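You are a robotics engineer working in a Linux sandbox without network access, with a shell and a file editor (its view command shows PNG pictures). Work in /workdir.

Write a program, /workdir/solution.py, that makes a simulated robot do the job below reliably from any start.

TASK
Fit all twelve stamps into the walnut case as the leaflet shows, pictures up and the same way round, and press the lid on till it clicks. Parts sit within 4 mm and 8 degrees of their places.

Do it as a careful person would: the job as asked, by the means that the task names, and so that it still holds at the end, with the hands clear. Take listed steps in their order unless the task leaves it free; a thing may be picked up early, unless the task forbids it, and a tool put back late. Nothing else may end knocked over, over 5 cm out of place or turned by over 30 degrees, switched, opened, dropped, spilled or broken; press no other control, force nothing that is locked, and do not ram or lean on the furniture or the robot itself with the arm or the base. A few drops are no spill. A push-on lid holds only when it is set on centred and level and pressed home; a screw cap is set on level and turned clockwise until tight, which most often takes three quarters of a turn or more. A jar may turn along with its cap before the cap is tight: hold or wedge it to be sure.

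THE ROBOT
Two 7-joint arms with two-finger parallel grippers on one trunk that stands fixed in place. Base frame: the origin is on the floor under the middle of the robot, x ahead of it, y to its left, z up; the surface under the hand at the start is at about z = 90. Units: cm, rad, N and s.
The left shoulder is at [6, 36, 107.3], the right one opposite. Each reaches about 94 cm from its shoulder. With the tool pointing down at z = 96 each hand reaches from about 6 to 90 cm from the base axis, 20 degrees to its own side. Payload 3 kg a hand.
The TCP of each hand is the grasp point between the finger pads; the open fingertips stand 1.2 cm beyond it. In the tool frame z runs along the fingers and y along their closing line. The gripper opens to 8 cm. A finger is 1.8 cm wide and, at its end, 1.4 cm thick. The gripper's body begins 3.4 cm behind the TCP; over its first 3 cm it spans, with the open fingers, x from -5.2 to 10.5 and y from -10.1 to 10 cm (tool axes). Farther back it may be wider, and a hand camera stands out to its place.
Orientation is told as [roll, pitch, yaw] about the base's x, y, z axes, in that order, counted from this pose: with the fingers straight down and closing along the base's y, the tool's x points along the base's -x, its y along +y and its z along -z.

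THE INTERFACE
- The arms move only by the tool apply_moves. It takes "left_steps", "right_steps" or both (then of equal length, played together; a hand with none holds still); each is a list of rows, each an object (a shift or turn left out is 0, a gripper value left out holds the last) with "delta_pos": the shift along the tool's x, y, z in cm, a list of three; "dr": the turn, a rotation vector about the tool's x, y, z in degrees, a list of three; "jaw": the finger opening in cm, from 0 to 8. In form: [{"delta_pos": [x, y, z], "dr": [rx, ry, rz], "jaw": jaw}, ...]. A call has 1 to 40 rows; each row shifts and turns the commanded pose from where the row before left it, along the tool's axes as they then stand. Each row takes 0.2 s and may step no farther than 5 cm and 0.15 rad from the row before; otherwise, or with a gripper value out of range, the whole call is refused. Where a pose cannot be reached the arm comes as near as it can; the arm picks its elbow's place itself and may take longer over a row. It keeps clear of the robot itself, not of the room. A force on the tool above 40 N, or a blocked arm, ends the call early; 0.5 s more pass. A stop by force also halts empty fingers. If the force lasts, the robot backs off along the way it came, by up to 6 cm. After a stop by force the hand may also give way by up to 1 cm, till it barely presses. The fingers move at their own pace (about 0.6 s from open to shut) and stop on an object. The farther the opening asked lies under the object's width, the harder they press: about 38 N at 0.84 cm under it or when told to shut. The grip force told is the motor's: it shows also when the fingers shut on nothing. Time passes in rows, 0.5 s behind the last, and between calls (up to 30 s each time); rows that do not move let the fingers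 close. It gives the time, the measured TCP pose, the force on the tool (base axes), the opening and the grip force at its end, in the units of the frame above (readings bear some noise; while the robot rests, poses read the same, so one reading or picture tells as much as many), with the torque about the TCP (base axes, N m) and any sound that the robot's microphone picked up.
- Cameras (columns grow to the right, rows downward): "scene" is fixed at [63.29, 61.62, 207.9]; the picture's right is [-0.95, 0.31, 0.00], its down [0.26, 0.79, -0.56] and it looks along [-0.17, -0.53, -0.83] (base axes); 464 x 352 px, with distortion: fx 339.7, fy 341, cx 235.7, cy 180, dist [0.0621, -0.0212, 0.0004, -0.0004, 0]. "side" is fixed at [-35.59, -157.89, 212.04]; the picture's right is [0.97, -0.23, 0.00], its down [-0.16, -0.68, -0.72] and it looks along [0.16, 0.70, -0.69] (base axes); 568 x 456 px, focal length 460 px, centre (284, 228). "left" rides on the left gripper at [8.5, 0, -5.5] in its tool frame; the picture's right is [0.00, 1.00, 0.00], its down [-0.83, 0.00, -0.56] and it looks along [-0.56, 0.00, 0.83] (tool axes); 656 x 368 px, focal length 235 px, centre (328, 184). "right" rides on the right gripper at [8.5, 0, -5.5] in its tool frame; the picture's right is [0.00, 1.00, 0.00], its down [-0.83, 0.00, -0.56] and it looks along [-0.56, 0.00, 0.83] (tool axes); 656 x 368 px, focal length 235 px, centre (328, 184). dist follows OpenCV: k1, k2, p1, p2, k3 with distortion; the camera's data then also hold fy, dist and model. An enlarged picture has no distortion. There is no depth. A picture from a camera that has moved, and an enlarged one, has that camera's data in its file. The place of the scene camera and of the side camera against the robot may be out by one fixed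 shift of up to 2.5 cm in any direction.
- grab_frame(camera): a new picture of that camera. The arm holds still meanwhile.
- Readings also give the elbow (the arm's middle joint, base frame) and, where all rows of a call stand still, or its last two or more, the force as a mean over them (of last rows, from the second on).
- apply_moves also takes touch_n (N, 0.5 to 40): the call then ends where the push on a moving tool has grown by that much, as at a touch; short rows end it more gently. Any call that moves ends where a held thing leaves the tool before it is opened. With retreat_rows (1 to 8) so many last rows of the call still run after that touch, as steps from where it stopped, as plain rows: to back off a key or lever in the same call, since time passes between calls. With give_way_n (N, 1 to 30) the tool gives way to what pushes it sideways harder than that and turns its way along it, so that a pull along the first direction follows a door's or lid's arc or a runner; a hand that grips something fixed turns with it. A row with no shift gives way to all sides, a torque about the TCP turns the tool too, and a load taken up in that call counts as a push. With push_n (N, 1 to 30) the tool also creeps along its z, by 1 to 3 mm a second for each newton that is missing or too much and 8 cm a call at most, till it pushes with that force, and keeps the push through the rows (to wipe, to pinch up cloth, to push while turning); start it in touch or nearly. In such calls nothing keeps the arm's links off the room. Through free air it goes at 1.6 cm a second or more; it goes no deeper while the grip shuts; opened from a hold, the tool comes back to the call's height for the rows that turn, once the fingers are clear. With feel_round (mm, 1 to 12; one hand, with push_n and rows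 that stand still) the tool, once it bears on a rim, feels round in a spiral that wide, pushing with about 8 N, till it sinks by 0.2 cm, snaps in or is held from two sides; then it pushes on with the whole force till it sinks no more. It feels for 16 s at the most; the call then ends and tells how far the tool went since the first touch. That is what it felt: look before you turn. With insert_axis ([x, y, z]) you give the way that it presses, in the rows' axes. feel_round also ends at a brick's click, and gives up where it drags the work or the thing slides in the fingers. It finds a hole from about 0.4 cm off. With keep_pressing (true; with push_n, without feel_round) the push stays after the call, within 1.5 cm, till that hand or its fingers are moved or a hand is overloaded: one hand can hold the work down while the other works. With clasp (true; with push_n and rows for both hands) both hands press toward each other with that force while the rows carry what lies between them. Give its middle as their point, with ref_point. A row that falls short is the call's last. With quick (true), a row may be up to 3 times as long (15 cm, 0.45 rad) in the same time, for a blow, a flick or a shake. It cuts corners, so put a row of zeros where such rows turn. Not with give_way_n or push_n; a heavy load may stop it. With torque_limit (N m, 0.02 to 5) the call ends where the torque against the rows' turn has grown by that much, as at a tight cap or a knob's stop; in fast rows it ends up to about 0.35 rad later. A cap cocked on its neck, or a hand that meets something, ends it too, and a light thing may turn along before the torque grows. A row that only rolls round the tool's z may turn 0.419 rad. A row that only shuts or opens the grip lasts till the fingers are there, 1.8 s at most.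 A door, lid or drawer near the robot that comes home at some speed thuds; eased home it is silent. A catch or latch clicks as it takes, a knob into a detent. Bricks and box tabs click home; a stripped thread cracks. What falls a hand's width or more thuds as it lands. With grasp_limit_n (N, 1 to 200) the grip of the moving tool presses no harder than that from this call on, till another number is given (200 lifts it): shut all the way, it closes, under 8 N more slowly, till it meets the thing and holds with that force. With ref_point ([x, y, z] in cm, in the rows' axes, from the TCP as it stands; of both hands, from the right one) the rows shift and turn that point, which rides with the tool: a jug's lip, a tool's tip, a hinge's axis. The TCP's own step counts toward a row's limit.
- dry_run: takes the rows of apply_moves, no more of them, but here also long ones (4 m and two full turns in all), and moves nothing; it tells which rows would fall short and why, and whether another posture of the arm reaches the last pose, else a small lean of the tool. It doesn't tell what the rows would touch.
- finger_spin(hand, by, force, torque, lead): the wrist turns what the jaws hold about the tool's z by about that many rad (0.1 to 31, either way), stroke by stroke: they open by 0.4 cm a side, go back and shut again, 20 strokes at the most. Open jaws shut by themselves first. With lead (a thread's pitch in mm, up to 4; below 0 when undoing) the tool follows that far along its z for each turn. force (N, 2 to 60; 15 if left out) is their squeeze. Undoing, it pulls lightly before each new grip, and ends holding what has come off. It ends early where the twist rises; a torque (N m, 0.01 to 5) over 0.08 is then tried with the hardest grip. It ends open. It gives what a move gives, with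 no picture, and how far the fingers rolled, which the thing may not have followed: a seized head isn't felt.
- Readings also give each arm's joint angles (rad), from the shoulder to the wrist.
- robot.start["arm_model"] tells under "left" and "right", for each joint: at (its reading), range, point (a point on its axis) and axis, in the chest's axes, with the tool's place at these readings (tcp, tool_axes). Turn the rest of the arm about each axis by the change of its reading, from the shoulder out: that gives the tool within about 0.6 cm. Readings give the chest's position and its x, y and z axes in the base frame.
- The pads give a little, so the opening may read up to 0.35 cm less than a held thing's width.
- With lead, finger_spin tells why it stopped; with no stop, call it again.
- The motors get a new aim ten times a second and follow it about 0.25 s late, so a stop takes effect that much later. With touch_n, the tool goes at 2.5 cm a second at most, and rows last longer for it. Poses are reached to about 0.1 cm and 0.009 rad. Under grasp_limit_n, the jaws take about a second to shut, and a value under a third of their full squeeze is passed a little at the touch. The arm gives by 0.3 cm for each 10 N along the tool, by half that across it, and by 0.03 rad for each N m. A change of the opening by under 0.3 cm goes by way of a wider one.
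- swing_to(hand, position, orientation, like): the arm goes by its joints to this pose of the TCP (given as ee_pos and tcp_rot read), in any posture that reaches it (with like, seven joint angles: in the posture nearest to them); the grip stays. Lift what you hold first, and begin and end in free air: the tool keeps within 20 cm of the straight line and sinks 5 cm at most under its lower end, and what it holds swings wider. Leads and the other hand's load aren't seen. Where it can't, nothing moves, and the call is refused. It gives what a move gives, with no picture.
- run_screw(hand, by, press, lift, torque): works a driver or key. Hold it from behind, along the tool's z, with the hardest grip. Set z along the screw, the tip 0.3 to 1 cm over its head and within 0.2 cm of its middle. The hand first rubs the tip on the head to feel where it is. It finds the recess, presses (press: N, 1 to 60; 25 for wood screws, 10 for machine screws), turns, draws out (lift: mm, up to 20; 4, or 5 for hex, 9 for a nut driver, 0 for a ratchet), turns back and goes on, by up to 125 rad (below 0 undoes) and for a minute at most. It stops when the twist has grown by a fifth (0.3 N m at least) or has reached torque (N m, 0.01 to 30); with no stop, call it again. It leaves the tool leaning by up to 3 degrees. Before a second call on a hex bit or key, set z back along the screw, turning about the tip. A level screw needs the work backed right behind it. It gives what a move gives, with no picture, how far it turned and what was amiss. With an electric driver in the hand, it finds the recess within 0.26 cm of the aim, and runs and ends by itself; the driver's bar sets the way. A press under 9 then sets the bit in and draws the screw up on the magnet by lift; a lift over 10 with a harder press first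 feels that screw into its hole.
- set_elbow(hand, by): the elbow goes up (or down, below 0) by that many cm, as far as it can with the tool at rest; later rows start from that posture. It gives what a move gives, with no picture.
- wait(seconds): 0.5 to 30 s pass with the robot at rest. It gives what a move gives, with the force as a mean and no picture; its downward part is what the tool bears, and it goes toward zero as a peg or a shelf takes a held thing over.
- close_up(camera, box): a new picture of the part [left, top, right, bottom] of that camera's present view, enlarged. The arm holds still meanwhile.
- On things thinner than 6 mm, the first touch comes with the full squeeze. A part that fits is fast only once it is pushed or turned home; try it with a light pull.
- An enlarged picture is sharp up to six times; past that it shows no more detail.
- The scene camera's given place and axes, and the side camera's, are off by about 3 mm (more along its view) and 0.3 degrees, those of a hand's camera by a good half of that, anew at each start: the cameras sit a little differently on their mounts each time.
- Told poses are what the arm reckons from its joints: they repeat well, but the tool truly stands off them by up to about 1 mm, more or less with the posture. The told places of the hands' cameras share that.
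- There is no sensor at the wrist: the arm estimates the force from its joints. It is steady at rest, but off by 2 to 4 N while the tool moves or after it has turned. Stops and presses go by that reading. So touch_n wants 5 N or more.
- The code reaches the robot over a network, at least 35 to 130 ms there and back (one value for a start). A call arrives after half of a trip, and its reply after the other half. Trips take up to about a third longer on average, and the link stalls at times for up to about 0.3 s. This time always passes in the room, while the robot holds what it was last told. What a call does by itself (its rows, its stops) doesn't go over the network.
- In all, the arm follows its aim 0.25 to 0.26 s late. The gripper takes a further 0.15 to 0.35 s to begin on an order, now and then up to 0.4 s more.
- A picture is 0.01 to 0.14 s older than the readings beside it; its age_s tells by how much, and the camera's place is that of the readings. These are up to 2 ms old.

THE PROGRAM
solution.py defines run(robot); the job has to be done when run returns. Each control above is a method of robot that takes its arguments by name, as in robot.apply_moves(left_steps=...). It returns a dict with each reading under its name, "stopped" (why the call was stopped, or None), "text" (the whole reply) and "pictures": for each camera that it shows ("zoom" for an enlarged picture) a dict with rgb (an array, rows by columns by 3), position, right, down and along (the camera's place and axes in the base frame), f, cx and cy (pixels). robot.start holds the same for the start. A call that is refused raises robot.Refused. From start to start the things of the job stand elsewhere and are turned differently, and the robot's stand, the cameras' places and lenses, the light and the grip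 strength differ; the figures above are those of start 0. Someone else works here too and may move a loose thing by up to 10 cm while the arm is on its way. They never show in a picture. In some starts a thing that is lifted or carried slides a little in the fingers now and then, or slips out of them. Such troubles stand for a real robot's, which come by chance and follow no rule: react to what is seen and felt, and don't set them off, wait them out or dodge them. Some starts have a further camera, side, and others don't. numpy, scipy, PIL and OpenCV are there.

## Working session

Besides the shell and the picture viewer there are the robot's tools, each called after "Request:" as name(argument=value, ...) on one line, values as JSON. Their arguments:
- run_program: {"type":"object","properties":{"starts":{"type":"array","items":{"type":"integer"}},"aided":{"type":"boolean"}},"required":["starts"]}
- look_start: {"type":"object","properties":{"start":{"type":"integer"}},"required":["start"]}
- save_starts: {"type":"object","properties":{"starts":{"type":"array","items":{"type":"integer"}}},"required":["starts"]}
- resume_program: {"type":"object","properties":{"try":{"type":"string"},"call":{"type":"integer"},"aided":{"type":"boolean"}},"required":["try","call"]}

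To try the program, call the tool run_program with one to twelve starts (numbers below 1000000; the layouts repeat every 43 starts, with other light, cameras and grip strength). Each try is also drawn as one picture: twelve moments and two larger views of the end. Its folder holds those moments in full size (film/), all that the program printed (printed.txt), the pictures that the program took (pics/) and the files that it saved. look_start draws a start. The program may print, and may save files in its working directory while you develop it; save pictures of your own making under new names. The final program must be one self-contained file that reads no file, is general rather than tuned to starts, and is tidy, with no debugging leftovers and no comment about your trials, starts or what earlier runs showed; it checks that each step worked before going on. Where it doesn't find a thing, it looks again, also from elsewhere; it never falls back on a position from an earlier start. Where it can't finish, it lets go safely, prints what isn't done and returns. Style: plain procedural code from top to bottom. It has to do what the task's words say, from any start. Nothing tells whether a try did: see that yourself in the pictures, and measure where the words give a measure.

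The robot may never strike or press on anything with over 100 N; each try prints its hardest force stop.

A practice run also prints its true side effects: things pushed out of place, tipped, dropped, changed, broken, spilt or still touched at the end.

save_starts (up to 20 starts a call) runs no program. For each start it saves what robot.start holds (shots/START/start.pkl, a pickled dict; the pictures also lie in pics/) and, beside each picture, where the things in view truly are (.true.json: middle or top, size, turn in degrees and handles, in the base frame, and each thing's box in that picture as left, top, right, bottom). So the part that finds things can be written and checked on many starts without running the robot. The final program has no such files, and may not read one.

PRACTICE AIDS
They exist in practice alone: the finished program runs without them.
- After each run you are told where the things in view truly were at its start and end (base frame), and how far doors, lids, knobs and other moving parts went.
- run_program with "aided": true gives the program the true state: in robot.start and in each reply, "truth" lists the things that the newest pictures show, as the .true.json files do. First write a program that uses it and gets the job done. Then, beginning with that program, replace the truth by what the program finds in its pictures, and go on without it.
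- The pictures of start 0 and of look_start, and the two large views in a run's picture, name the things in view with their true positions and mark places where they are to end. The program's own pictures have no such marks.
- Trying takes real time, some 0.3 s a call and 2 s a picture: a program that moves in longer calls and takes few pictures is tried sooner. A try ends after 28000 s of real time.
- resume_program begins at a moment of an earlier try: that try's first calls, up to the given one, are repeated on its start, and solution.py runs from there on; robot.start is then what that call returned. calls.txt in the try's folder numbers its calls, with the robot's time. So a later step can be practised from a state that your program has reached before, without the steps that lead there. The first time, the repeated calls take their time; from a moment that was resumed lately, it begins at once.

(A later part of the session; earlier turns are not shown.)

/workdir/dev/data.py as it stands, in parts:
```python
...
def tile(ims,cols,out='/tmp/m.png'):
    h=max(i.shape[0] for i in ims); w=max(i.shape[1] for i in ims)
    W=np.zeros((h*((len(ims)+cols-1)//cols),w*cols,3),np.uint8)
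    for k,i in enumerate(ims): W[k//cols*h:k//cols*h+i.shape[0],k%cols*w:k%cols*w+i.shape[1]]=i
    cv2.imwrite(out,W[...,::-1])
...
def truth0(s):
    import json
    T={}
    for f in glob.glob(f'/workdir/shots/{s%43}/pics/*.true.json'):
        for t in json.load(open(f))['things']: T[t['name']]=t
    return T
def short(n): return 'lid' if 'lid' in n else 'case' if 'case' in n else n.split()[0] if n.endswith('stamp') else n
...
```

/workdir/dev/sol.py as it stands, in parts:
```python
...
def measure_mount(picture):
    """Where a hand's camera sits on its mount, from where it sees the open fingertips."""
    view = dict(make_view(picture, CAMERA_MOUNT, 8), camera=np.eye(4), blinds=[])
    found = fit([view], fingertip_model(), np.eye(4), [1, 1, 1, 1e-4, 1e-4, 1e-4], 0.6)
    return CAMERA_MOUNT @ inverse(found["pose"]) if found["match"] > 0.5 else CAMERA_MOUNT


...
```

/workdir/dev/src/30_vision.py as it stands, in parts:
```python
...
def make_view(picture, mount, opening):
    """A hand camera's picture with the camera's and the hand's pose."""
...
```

Request:
run_program(starts=[1,7,28,29,19,22], aided=true)

```text
start 1: the program ran to its end; ended at 38 s after 24 calls; force stops 0; side effects: none; picture: runs/008_start1/film.png
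truly, at the start (base frame, cm): walnut stamp case middle [76.0, 8.7, 91.0], turned -77.0 degrees; house stamp middle [80.8, -8.7, 91.3], turned 71.0 degrees; bird stamp middle [64.4, 16.3, 91.3], turned 15.0 degrees; leaf stamp middle [72.2, 35.6, 91.3], turned 119.0 degrees; toadstool stamp middle [74.2, 42.5, 91.3], turned 125.0 degrees; cat stamp middle [70.0, 26.3, 91.3], turned 35.0 degrees; tree stamp middle [63.1, -29.0, 91.3], turned -164.0 degrees; heart stamp middle [73.6, -5.4, 91.3], turned -103.0 degrees; star stamp middle [95.7, -18.9, 91.3], turned -161.0 degrees; flower stamp middle [66.9, -15.2, 91.3], turned -17.0 degrees; cup stamp middle [84.0, 40.1, 91.3], turned 49.0 degrees; apple stamp middle [58.4, 15.5, 91.3], turned 119.0 degrees; cloud stamp middle [61.4, 22.5, 91.3], turned 37.0 degrees; stamp case lid middle [82.5, -36.6, 92.2], turned -63.0 degrees; pen barrel middle [75.0, -52.0, 95.5], turned -90.0 degrees; trim ring middle [75.0, -58.0, 94.0], turned -90.0 degrees
truly, at the end (base frame, cm): walnut stamp case middle [76.0, 8.7, 91.0], turned -77.0 degrees; house stamp middle [80.8, -8.7, 91.3], turned 71.0 degrees; bird stamp middle [64.4, 16.3, 91.3], turned 15.0 degrees; leaf stamp middle [72.2, 35.6, 91.3], turned 119.0 degrees; toadstool stamp middle [74.2, 42.5, 91.3], turned 125.0 degrees; cat stamp middle [70.0, 26.3, 91.3], turned 35.0 degrees; tree stamp middle [63.1, -29.0, 91.3], turned -164.0 degrees; heart stamp middle [73.6, -5.4, 91.3], turned -103.0 degrees; flower stamp middle [66.9, -15.2, 91.3], turned -17.0 degrees; cup stamp middle [84.0, 40.1, 91.3], turned 49.0 degrees; apple stamp middle [58.4, 15.5, 91.3], turned 119.0 degrees; cloud stamp middle [61.4, 22.5, 91.3], turned 37.0 degrees; stamp case lid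 middle [82.5, -36.6, 92.2], turned -63.0 degrees; pen barrel middle [75.0, -52.0, 95.5], turned -90.0 degrees; pen parts block middle [75.0, -58.0, 92.2], turned -90.0 degrees
True
True
True [0.527, 0.099, -0.068, 1.855, -0.396, 0.679, -2.435]
True [0.346, -0.094, -0.239, 2.117, -0.155, 0.527, -2.93]
True [0.274, -0.428, -0.342, 2.431, -0.187, 0.524, -3.089]
True [0.312, -0.302, 0.047, 2.32, -0.34, 0.586, -2.548]
True [0.506, 0.024, -0.14, 1.96, -0.351, 0.623, -2.543]
True [0.353, -0.11, -0.344, 2.133, -0.077, 0.518, -3.086]
True [1.34, -0.562, -1.525, 1.941, -0.6, 0.688, -3.122]
True [0.827, -0.663, -0.967, 2.347, -0.712, 0.679, -2.885]
True [0.892, -0.463, -0.628, 2.365, -0.682, 0.661, -2.461]
True [1.021, -0.101, -0.398, 2.066, -0.565, 0.744, -2.183]

start 7: the program ran to its end; ended at 41 s after 24 calls; force stops 0; side effects: none; picture: runs/008_start7/film.png
truly, at the start (base frame, cm): walnut stamp case middle [79.9, 11.4, 91.0], turned -91.0 degrees; house stamp middle [64.3, -18.8, 91.3], turned 127.0 degrees; bird stamp middle [60.4, -1.6, 91.3], turned -13.0 degrees; leaf stamp middle [60.4, 36.7, 91.3], turned -103.0 degrees; toadstool stamp middle [80.4, 27.1, 91.3], turned -143.0 degrees; cat stamp middle [68.1, 30.5, 91.3], turned 178.0 degrees; tree stamp middle [69.5, -9.0, 91.3], turned 33.0 degrees; heart stamp middle [62.2, 4.7, 91.3], turned -73.0 degrees; star stamp middle [74.7, -19.3, 91.3], turned -109.0 degrees; flower stamp middle [74.1, 24.0, 91.3], turned -88.0 degrees; cup stamp middle [79.2, -7.1, 91.3], turned 83.0 degrees; apple stamp middle [67.6, 11.8, 91.3], turned -141.0 degrees; cloud stamp middle [89.4, 41.6, 91.3], turned 174.0 degrees; stamp case lid middle [94.3, -28.0, 92.2], turned -172.0 degrees
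truly, at the end (base frame, cm): walnut stamp case middle [79.9, 11.4, 91.0], turned -91.0 degrees; house stamp middle [64.3, -18.8, 91.3], turned 127.0 degrees; bird stamp middle [60.4, -1.6, 91.3], turned -13.0 degrees; leaf stamp middle [60.4, 36.7, 91.3], turned -103.0 degrees; toadstool stamp middle [80.4, 27.1, 91.3], turned -143.0 degrees; cat stamp middle [68.1, 30.5, 91.3], turned 178.0 degrees; tree stamp middle [69.5, -9.0, 91.3], turned 33.0 degrees; heart stamp middle [62.2, 4.7, 91.3], turned -73.0 degrees; star stamp middle [74.7, -19.3, 91.3], turned -109.0 degrees; flower stamp middle [74.1, 24.0, 91.3], turned -88.0 degrees; cup stamp middle [79.2, -7.1, 91.3], turned 83.0 degrees; apple stamp middle [67.6, 11.8, 91.3], turned -141.0 degrees; cloud stamp middle [89.4, 41.6, 91.3], turned 174.0 degrees; stamp case lid middle [94.3, -28.0, 92.2], turned -172.0 degrees; pen barrel middle [75.0, -52.0, 95.5], turned -90.0 degrees; ink refill middle [75.0, -64.0, 96.7], turned -90.0 degrees
True
True
True [0.553, 0.099, -0.096, 1.859, -0.394, 0.675, -2.438]
True [0.372, -0.094, -0.264, 2.117, -0.162, 0.525, -2.929]
True [0.295, -0.431, -0.363, 2.431, -0.206, 0.524, -3.081]
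True [0.333, -0.3, 0.026, 2.318, -0.353, 0.585, -2.543]
True [0.595, 0.024, -0.23, 1.962, -0.344, 0.618, -2.552]
True [0.438, -0.113, -0.429, 2.133, -0.089, 0.515, -3.082]
True [1.349, -0.62, -1.51, 1.932, -0.675, 0.716, -3.084]
True [0.871, -0.696, -0.995, 2.339, -0.763, 0.707, -2.855]
True [0.949, -0.48, -0.675, 2.358, -0.716, 0.682, -2.442]
True [1.122, -0.103, -0.497, 2.063, -0.574, 0.749, -2.183]

start 28: the program ran to its end; ended at 40 s after 24 calls; force stops 0; side effects: none; picture: runs/008_start28/film.png
truly, at the start (base frame, cm): walnut stamp case middle [71.8, -19.9, 91.0], turned -90.0 degrees; house stamp middle [66.0, -35.3, 91.3], turned 91.0 degrees; bird stamp middle [79.1, -43.1, 91.3], turned -72.0 degrees; leaf stamp middle [83.3, 4.9, 91.3], turned -52.0 degrees; toadstool stamp middle [55.2, 1.7, 91.3], turned 162.0 degrees; cat stamp middle [70.3, 11.8, 91.3], turned -3.0 degrees; tree stamp middle [56.1, -17.9, 91.3], turned 67.0 degrees; heart stamp middle [54.2, -12.2, 91.3], turned -49.0 degrees; star stamp middle [69.4, -67.2, 91.3], turned -154.0 degrees; flower stamp middle [60.8, -9.2, 91.3], turned -10.0 degrees; cup stamp middle [71.6, -2.0, 91.3], turned -98.0 degrees; apple stamp middle [78.4, -7.2, 91.3], turned 173.0 degrees; cloud stamp middle [61.9, -2.1, 91.3], turned 111.0 degrees; stamp case lid middle [63.3, -51.5, 92.2], turned 96.0 degrees
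truly, at the end (base frame, cm): walnut stamp case middle [71.8, -19.9, 91.0], turned -90.0 degrees; house stamp middle [66.0, -35.3, 91.3], turned 91.0 degrees; bird stamp middle [79.1, -43.1, 91.3], turned -72.0 degrees; leaf stamp middle [83.3, 4.9, 91.3], turned -52.0 degrees; toadstool stamp middle [55.2, 1.7, 91.3], turned 162.0 degrees; cat stamp middle [70.3, 11.8, 91.3], turned -3.0 degrees; tree stamp middle [56.1, -17.9, 91.3], turned 67.0 degrees; heart stamp middle [54.2, -12.2, 91.3], turned -49.0 degrees; star stamp middle [69.4, -67.2, 91.3], turned -154.0 degrees; flower stamp middle [60.8, -9.2, 91.3], turned -10.0 degrees; cup stamp middle [71.6, -2.0, 91.3], turned -98.0 degrees; apple stamp middle [78.4, -7.2, 91.3], turned 173.0 degrees; cloud stamp middle [61.9, -2.1, 91.3], turned 111.0 degrees; stamp case lid middle [63.3, -51.5, 92.2], turned 96.0 degrees
True
True
True [0.541, 0.099, -0.084, 1.859, -0.389, 0.675, -2.443]
True [0.36, -0.098, -0.253, 2.121, -0.15, 0.524, -2.937]
True [0.319, -0.436, -0.384, 2.431, -0.215, 0.527, -3.072]
True [0.356, -0.3, 0.005, 2.316, -0.36, 0.592, -2.534]
True [0.536, 0.026, -0.173, 1.958, -0.333, 0.623, -2.559]
True [0.379, -0.105, -0.372, 2.128, -0.07, 0.522, -3.094]
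True [1.347, -0.581, -1.524, 1.936, -0.621, 0.702, -3.112]
True [0.846, -0.67, -0.981, 2.342, -0.723, 0.688, -2.88]
True [0.916, -0.464, -0.651, 2.36, -0.686, 0.667, -2.461]
True [1.047, -0.099, -0.426, 2.065, -0.557, 0.74, -2.192]

start 29: the program ran to its end; ended at 40 s after 24 calls; force stops 0; side effects: none; picture: runs/008_start29/film.png
truly, at the start (base frame, cm): walnut stamp case middle [75.5, 3.5, 91.0], turned -90.0 degrees; house stamp middle [70.5, -14.8, 91.3], turned 104.0 degrees; bird stamp middle [64.0, 1.6, 91.3], turned 150.0 degrees; leaf stamp middle [83.1, 27.3, 91.3], turned 54.0 degrees; toadstool stamp middle [63.7, 22.8, 91.3], turned 144.0 degrees; cat stamp middle [70.3, 26.4, 91.3], turned -162.0 degrees; tree stamp middle [79.7, -19.1, 91.3], turned -38.0 degrees; heart stamp middle [62.1, -6.4, 91.3], turned 77.0 degrees; star stamp middle [68.8, -8.1, 91.3], turned 4.0 degrees; flower stamp middle [59.9, -16.0, 91.3], turned -179.0 degrees; cup stamp middle [95.7, 34.2, 91.3], turned 155.0 degrees; apple stamp middle [71.7, 18.1, 91.3], turned 153.0 degrees; cloud stamp middle [59.8, 16.1, 91.3], turned 115.0 degrees; stamp case lid middle [69.4, -40.2, 92.2], turned -94.0 degrees; pen barrel middle [75.0, -57.0, 95.5], turned -90.0 degrees
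truly, at the end (base frame, cm): walnut stamp case middle [75.5, 3.5, 91.0], turned -90.0 degrees; house stamp middle [70.5, -14.8, 91.3], turned 104.0 degrees; bird stamp middle [64.0, 1.6, 91.3], turned 150.0 degrees; leaf stamp middle [83.1, 27.3, 91.3], turned 54.0 degrees; toadstool stamp middle [63.7, 22.8, 91.3], turned 144.0 degrees; cat stamp middle [70.3, 26.4, 91.3], turned -162.0 degrees; tree stamp middle [79.7, -19.1, 91.3], turned -38.0 degrees; heart stamp middle [62.1, -6.4, 91.3], turned 77.0 degrees; star stamp middle [68.8, -8.1, 91.3], turned 4.0 degrees; flower stamp middle [59.9, -16.0, 91.3], turned -179.0 degrees; cup stamp middle [95.7, 34.2, 91.3], turned 155.0 degrees; apple stamp middle [71.7, 18.1, 91.3], turned 153.0 degrees; cloud stamp middle [59.8, 16.1, 91.3], turned 115.0 degrees; stamp case lid middle [69.4, -40.2, 92.2], turned -94.0 degrees; pen barrel middle [75.0, -57.0, 95.5], turned -90.0 degrees; pen parts block middle [75.0, -63.0, 92.2], turned -90.0 degrees
True
True
True [0.438, 0.101, 0.024, 1.854, -0.414, 0.686, -2.426]
True [0.258, -0.093, -0.154, 2.117, -0.147, 0.527, -2.937]
True [0.206, -0.419, -0.274, 2.431, -0.138, 0.524, -3.124]
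True [0.239, -0.302, 0.115, 2.318, -0.309, 0.583, -2.571]
True [0.429, 0.024, -0.063, 1.958, -0.356, 0.627, -2.538]
True [0.281, -0.106, -0.276, 2.133, -0.059, 0.515, -3.101]
True [1.354, -0.663, -1.492, 1.929, -0.744, 0.742, -3.04]
True [0.902, -0.73, -1.012, 2.337, -0.815, 0.728, -2.82]
True [1.012, -0.504, -0.726, 2.356, -0.773, 0.703, -2.403]
True [1.161, -0.106, -0.532, 2.065, -0.588, 0.747, -2.171]

start 19: the program ran to its end; ended at 39 s after 24 calls; force stops 0; side effects: none; picture: runs/008_start19/film.png
truly, at the start (base frame, cm): walnut stamp case middle [69.8, -6.9, 91.0], turned 67.0 degrees; house stamp middle [69.0, -32.9, 91.3], turned 99.0 degrees; bird stamp middle [74.2, -21.4, 91.3], turned -169.0 degrees; leaf stamp middle [63.2, 13.2, 91.3], turned 83.0 degrees; toadstool stamp middle [82.6, 14.6, 91.3], turned -121.0 degrees; cat stamp middle [76.0, 18.2, 91.3], turned -42.0 degrees; tree stamp middle [84.5, -11.6, 91.3], turned -126.0 degrees; heart stamp middle [58.0, -26.5, 91.3], turned 126.0 degrees; star stamp middle [75.4, -32.1, 91.3], turned 61.0 degrees; flower stamp middle [94.7, -37.0, 91.3], turned -88.0 degrees; cup stamp middle [73.1, 8.5, 91.3], turned -51.0 degrees; apple stamp middle [69.9, 20.4, 91.3], turned -120.0 degrees; cloud stamp middle [68.7, 26.9, 91.3], turned -13.0 degrees; stamp case lid middle [65.4, -49.5, 92.2], turned -80.0 degrees
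truly, at the end (base frame, cm): walnut stamp case middle [69.8, -6.9, 91.0], turned 67.0 degrees; house stamp middle [69.0, -32.9, 91.3], turned 99.0 degrees; bird stamp middle [74.2, -21.4, 91.3], turned -169.0 degrees; leaf stamp middle [63.2, 13.2, 91.3], turned 83.0 degrees; toadstool stamp middle [82.6, 14.6, 91.3], turned -121.0 degrees; cat stamp middle [76.0, 18.2, 91.3], turned -42.0 degrees; tree stamp middle [84.5, -11.6, 91.3], turned -126.0 degrees; heart stamp middle [58.0, -26.5, 91.3], turned 126.0 degrees; star stamp middle [75.4, -32.1, 91.3], turned 61.0 degrees; flower stamp middle [94.7, -37.0, 91.3], turned -88.0 degrees; cup stamp middle [73.1, 8.5, 91.3], turned -51.0 degrees; apple stamp middle [69.9, 20.4, 91.3], turned -120.0 degrees; cloud stamp middle [68.7, 26.9, 91.3], turned -13.0 degrees; stamp case lid middle [65.4, -49.5, 92.2], turned -80.0 degrees; pen barrel middle [75.0, -67.0, 95.5], turned -90.0 degrees
True
True
True [0.473, 0.099, -0.012, 1.855, -0.41, 0.682, -2.424]
True [0.291, -0.094, -0.188, 2.117, -0.147, 0.524, -2.936]
True [0.234, -0.422, -0.304, 2.431, -0.152, 0.518, -3.115]
True [0.267, -0.302, 0.089, 2.32, -0.319, 0.581, -2.562]
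True [0.599, 0.028, -0.232, 1.955, -0.342, 0.63, -2.55]
True [0.44, -0.113, -0.429, 2.129, -0.094, 0.524, -3.077]
True [1.353, -0.635, -1.503, 1.929, -0.7, 0.733, -3.067]
True [0.885, -0.71, -1.0, 2.335, -0.782, 0.719, -2.843]
True [0.991, -0.496, -0.71, 2.354, -0.749, 0.698, -2.421]
True [1.136, -0.106, -0.508, 2.063, -0.578, 0.75, -2.18]

start 22: the program ran to its end; ended at 38 s after 24 calls; force stops 0; side effects: none; picture: runs/008_start22/film.png
truly, at the start (base frame, cm): walnut stamp case middle [78.6, -16.3, 91.0], turned 97.0 degrees; house stamp middle [63.2, -26.7, 91.3], turned 2.0 degrees; bird stamp middle [65.6, -8.3, 91.3], turned -179.0 degrees; leaf stamp middle [70.2, 25.9, 91.3], turned -63.0 degrees; toadstool stamp middle [85.1, 19.9, 91.3], turned -166.0 degrees; cat stamp middle [70.2, 10.2, 91.3], turned 24.0 degrees; tree stamp middle [58.9, -35.2, 91.3], turned -21.0 degrees; heart stamp middle [84.5, -35.9, 91.3], turned 68.0 degrees; star stamp middle [59.6, -20.1, 91.3], turned -89.0 degrees; flower stamp middle [59.4, 12.3, 91.3], turned 26.0 degrees; cup stamp middle [79.2, 6.8, 91.3], turned -163.0 degrees; apple stamp middle [92.2, 17.3, 91.3], turned -48.0 degrees; cloud stamp middle [75.9, -0.4, 91.3], turned 26.0 degrees; stamp case lid middle [71.3, -38.5, 92.2], turned 180.0 degrees
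truly, at the end (base frame, cm): walnut stamp case middle [78.6, -16.3, 91.0], turned 97.0 degrees; house stamp middle [63.2, -26.7, 91.3], turned 2.0 degrees; bird stamp middle [65.6, -8.3, 91.3], turned -179.0 degrees; leaf stamp middle [70.2, 25.9, 91.3], turned -63.0 degrees; toadstool stamp middle [85.1, 19.9, 91.3], turned -166.0 degrees; cat stamp middle [70.2, 10.2, 91.3], turned 24.0 degrees; tree stamp middle [58.9, -35.2, 91.3], turned -21.0 degrees; heart stamp middle [84.5, -35.9, 91.3], turned 68.0 degrees; star stamp middle [59.6, -20.1, 91.3], turned -89.0 degrees; flower stamp middle [59.4, 12.3, 91.3], turned 26.0 degrees; cup stamp middle [79.2, 6.8, 91.3], turned -163.0 degrees; apple stamp middle [92.2, 17.3, 91.3], turned -48.0 degrees; cloud stamp middle [75.9, -0.4, 91.3], turned 26.0 degrees; stamp case lid middle [71.3, -38.5, 92.2], turned 180.0 degrees; pen barrel middle [75.0, -67.0, 95.5], turned -90.0 degrees; pen parts block middle [75.0, -73.0, 92.2], turned -90.0 degrees
True
True
True [0.49, 0.099, -0.03, 1.855, -0.4, 0.682, -2.429]
True [0.307, -0.093, -0.202, 2.117, -0.154, 0.529, -2.932]
True [0.244, -0.424, -0.314, 2.431, -0.168, 0.525, -3.103]
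True [0.283, -0.302, 0.075, 2.318, -0.328, 0.588, -2.557]
True [0.487, 0.026, -0.12, 1.962, -0.351, 0.621, -2.545]
True [0.332, -0.106, -0.325, 2.129, -0.066, 0.517, -3.098]
True [1.347, -0.602, -1.515, 1.936, -0.654, 0.709, -3.093]
True [0.86, -0.686, -0.99, 2.34, -0.749, 0.696, -2.864]
True [0.932, -0.475, -0.663, 2.361, -0.709, 0.674, -2.445]
True [1.098, -0.101, -0.471, 2.065, -0.574, 0.745, -2.18]
```

```bash
cd /workdir/dev; python3 -c "
from data import *
for s in range(31):
    T=truth0(s)
    P=np.array([t['centre'] for n,t in T.items() if n.endswith('stamp')])
    b=T.get('pen barrel'); l=T.get('leaflet')
    print(s,b and (b['centre'],round(np.linalg.norm((P-b['centre'])[:,:2],axis=1).min(),1),round(np.linalg.norm((np.array(T['stamp case lid']['centre'])-b['centre'])[:2]),1)), l and (l['centre'],l['size'],l['yaw'],l['tilt']))
" | sed 's/np.float64//g'; ls ../runs
```

```text
0 None None
1 ([75.0, -52.0, 95.5], (25.9), (17.1)) None
2 None None
3 None None
4 None None
5 None None
6 None None
7 None None
8 None None
9 None None
10 ([75.0, -52.0, 95.5], (38.1), (19.7)) None
11 None None
12 None ([100.9, 8.7, 103.3], [42.0, 19.3, 26.5], -96.0, 0)
13 None None
14 None None
15 None None
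16 ([75.0, -62.0, 95.5], (28.3), (27.5)) None
17 None ([98.6, -2.4, 103.3], [42.0, 19.3, 26.5], -81.0, 0)
18 None ([101.4, 7.4, 103.3], [42.0, 19.3, 26.5], -88.0, 0)
19 None None
20 None None
21 ([75.0, -67.0, 95.5], (36.9), (13.5)) None
22 None None
23 None None
24 None None
25 None None
26 None None
27 ([75.0, -67.0, 95.5], (35.1), (18.3)) None
28 None None
29 ([75.0, -57.0, 95.5], (38.2), (17.7)) None
30 None None
003_start0
003_start11
004_start11
005_start0
006_start0
007_start0
007_start10
007_start11
007_start2
007_start24
007_start8
008_start1
008_start19
008_start22
008_start28
008_start29
008_start7
```

```bash
cd /workdir/dev; cat >> data.py <<'E'
def load(run):
    return pickle.load(open(glob.glob(f'/workdir/runs/{run}/log.pkl')[0],'rb'))
def views(run):
    import sol
    log=load(run); mt={h:sol.measure_mount(log[0][2]['pictures'][h]) for h in sol.SIDE}; out=[]; rd=log[0][2]; T={}
    for i,(n,k,r) in enumerate(log):
        if 't' in r: rd=r
        for t in r.get('truth',[]): T[short(t['name'])]=t
        if n in('grab_frame','close_up') and k['camera'] in mt:
            h=k['camera']; v=sol.make_view(list(r['pictures'].values())[0],mt[h],rd[h+'_grip_width']); v.update(call=i,truth=dict(T),side=h); out.append(v)
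    return out
E
python3 -c "
from data import *
ims=[]
for s in (1,28,29):
    V=views(f'008_start{s}')
    ims+=[cv2.resize(V[i]['rgb'].astype('u1'),None,fx=.7,fy=.7,interpolation=cv2.INTER_AREA) for i in (1,0,4,6)]
    print(V[-1]['truth'].get('leaflet'),V[-1]['truth'].get('pen parts block'),list(V[-1]['truth']))
tile(ims,4)"
```

```text
{'name': 'leaflet', 'centre': [97.8, 10.6, 103.3], 'size': [42.0, 19.3, 26.5], 'yaw': -89.0, 'tilt': 0, 'foot_top_z': [90.0, 116.5]} {'name': 'pen parts block', 'centre': [75.0, -58.0, 92.2], 'size': [18.0, 6.0, 4.4], 'yaw': -90.0, 'tilt': 0, 'foot_top_z': [90.0, 94.4]} ['case', 'house', 'bird', 'leaf', 'toadstool', 'cat', 'tree', 'heart', 'star', 'flower', 'cup', 'apple', 'cloud', 'lid', 'pen barrel', 'trim ring', 'leaflet', 'ink refill', 'pen parts block']
{'name': 'leaflet', 'centre': [94.0, -22.4, 103.3], 'size': [42.0, 19.3, 26.5], 'yaw': -90.0, 'tilt': 0, 'foot_top_z': [90.0, 116.5]} {'name': 'pen parts block', 'centre': [70.0, -88.0, 92.2], 'size': [18.0, 6.0, 4.4], 'yaw': -90.0, 'tilt': 0, 'foot_top_z': [90.0, 94.4]} ['case', 'house', 'bird', 'leaf', 'toadstool', 'cat', 'tree', 'heart', 'star', 'flower', 'cup', 'apple', 'cloud', 'lid', 'leaflet', 'pen barrel', 'pen parts block', 'trim ring']
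{'name': 'leaflet', 'centre': [100.6, 6.0, 103.3], 'size': [42.0, 19.3, 26.5], 'yaw': -88.0, 'tilt': 0, 'foot_top_z': [90.0, 116.5]} {'name': 'pen parts block', 'centre': [75.0, -63.0, 92.2], 'size': [18.0, 6.0, 4.4], 'yaw': -90.0, 'tilt': 0, 'foot_top_z': [90.0, 94.4]} ['case', 'house', 'bird', 'leaf', 'toadstool', 'cat', 'tree', 'heart', 'star', 'flower', 'cup', 'apple', 'cloud', 'lid', 'pen barrel', 'trim ring', 'leaflet', 'pen parts block', 'ink refill']
```

View /tmp/m.png

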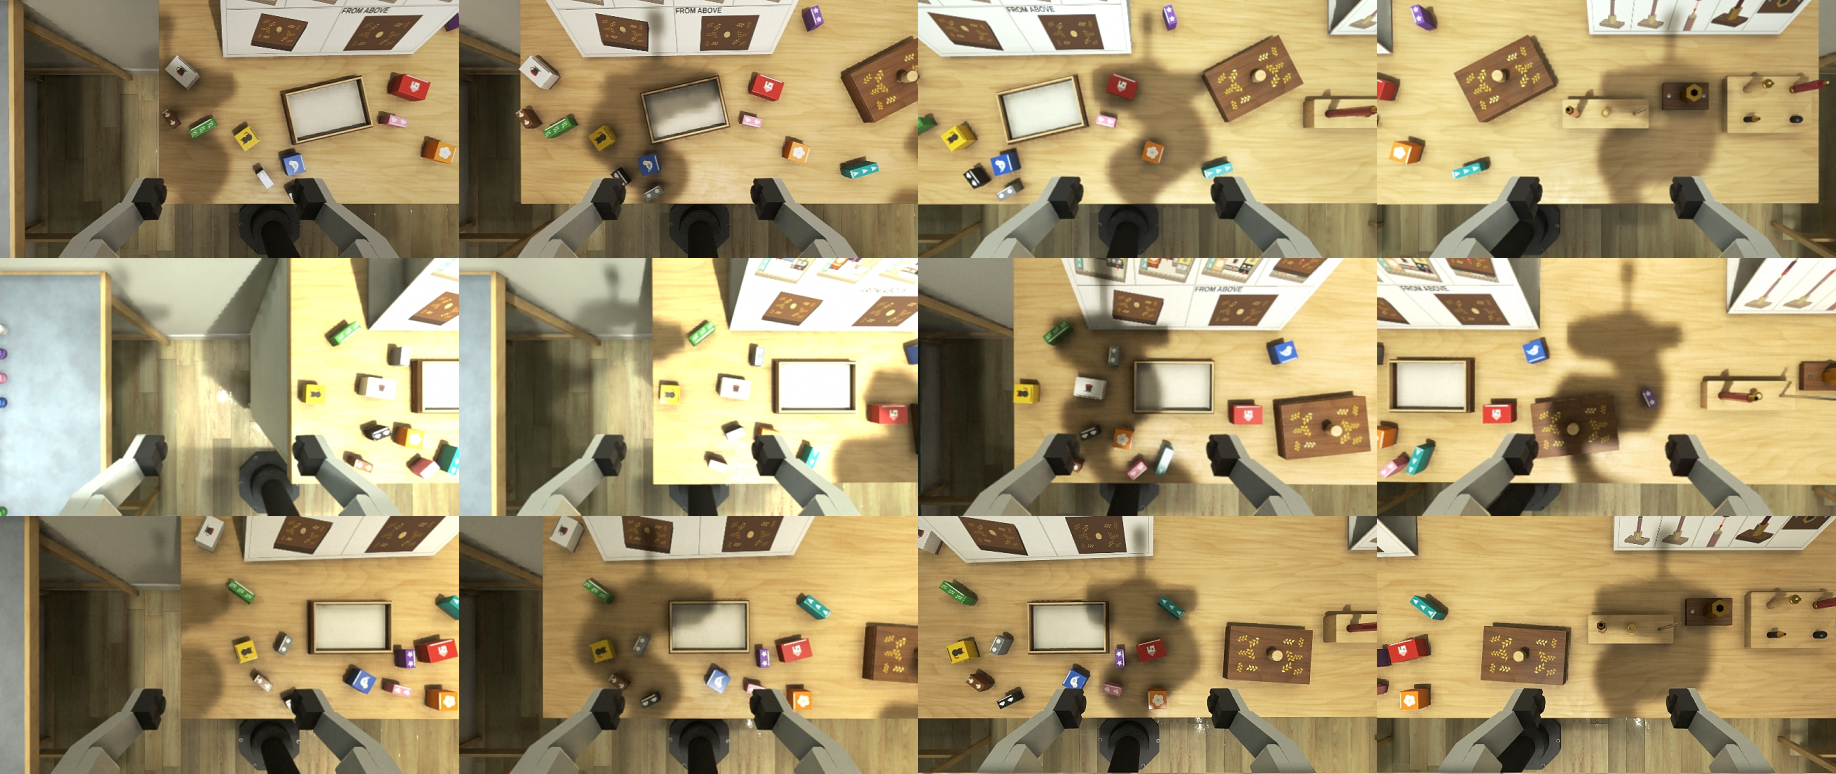

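```bash
cd /workdir; ls runs/003_start0/pics runs/004_start11/pics runs/005_start0/pics | grep png | tr '\n' ' '; ls runs/008_start1/film; python3 -c "
import cv2
a=cv2.imread('shots/0/pics/000_scene.png')[20:140,100:220]; b=cv2.imread('shots/0/pics/000_side.png')
import glob
f=sorted(glob.glob('runs/008_start1/film/*.png')); c=cv2.imread(f[6]); print(c.shape,b.shape)
import numpy as np
cv2.imwrite('/tmp/m.png',np.hstack([cv2.resize(a,(600,600),interpolation=cv2.INTER_CUBIC),cv2.resize(c,(800,600),interpolation=cv2.INTER_CUBIC)]))"
```

```text
000_left.png 000_right.png 000_scene.png 000_side.png 002_left.png 004_left.png 005_zoom.png 006_zoom.png 000_left.png 000_right.png 000_scene.png 000_side.png 003_left.png 004_zoom.png 005_zoom.png 006_zoom.png 007_zoom.png 008_zoom.png 009_zoom.png 010_zoom.png 011_zoom.png 014_left.png 015_zoom.png 016_zoom.png 017_zoom.png 018_zoom.png 019_zoom.png 020_zoom.png 021_zoom.png 025_right.png 026_zoom.png 027_zoom.png 028_zoom.png 029_zoom.png 030_zoom.png 031_zoom.png 032_zoom.png 000_left.png 000_right.png 000_scene.png 000_side.png 021_right.png 027_right.png 033_right.png 039_right.png 045_right.png 051_right.png 055_right.png 057_right.png 060_right.png 064_right.png 066_right.png 067_zoom.png 068_scene.png 069_zoom.png 070_side.png 071_zoom.png 076_right.png 078_right.png 080_right.png 084_right.png 087_right.png 089_right.png 090_zoom.png 091_scene.png 092_zoom.png 093_side.png 094_zoom.png 098_right.png 00_0s.png
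01_10s.png
02_10s.png
03_15s.png
04_15s.png
05_21s.png
06_21s.png
07_29s.png
08_29s.png
09_35s.png
10_35s.png
11_38s.png
(400, 640, 3) (456, 568, 3)
```

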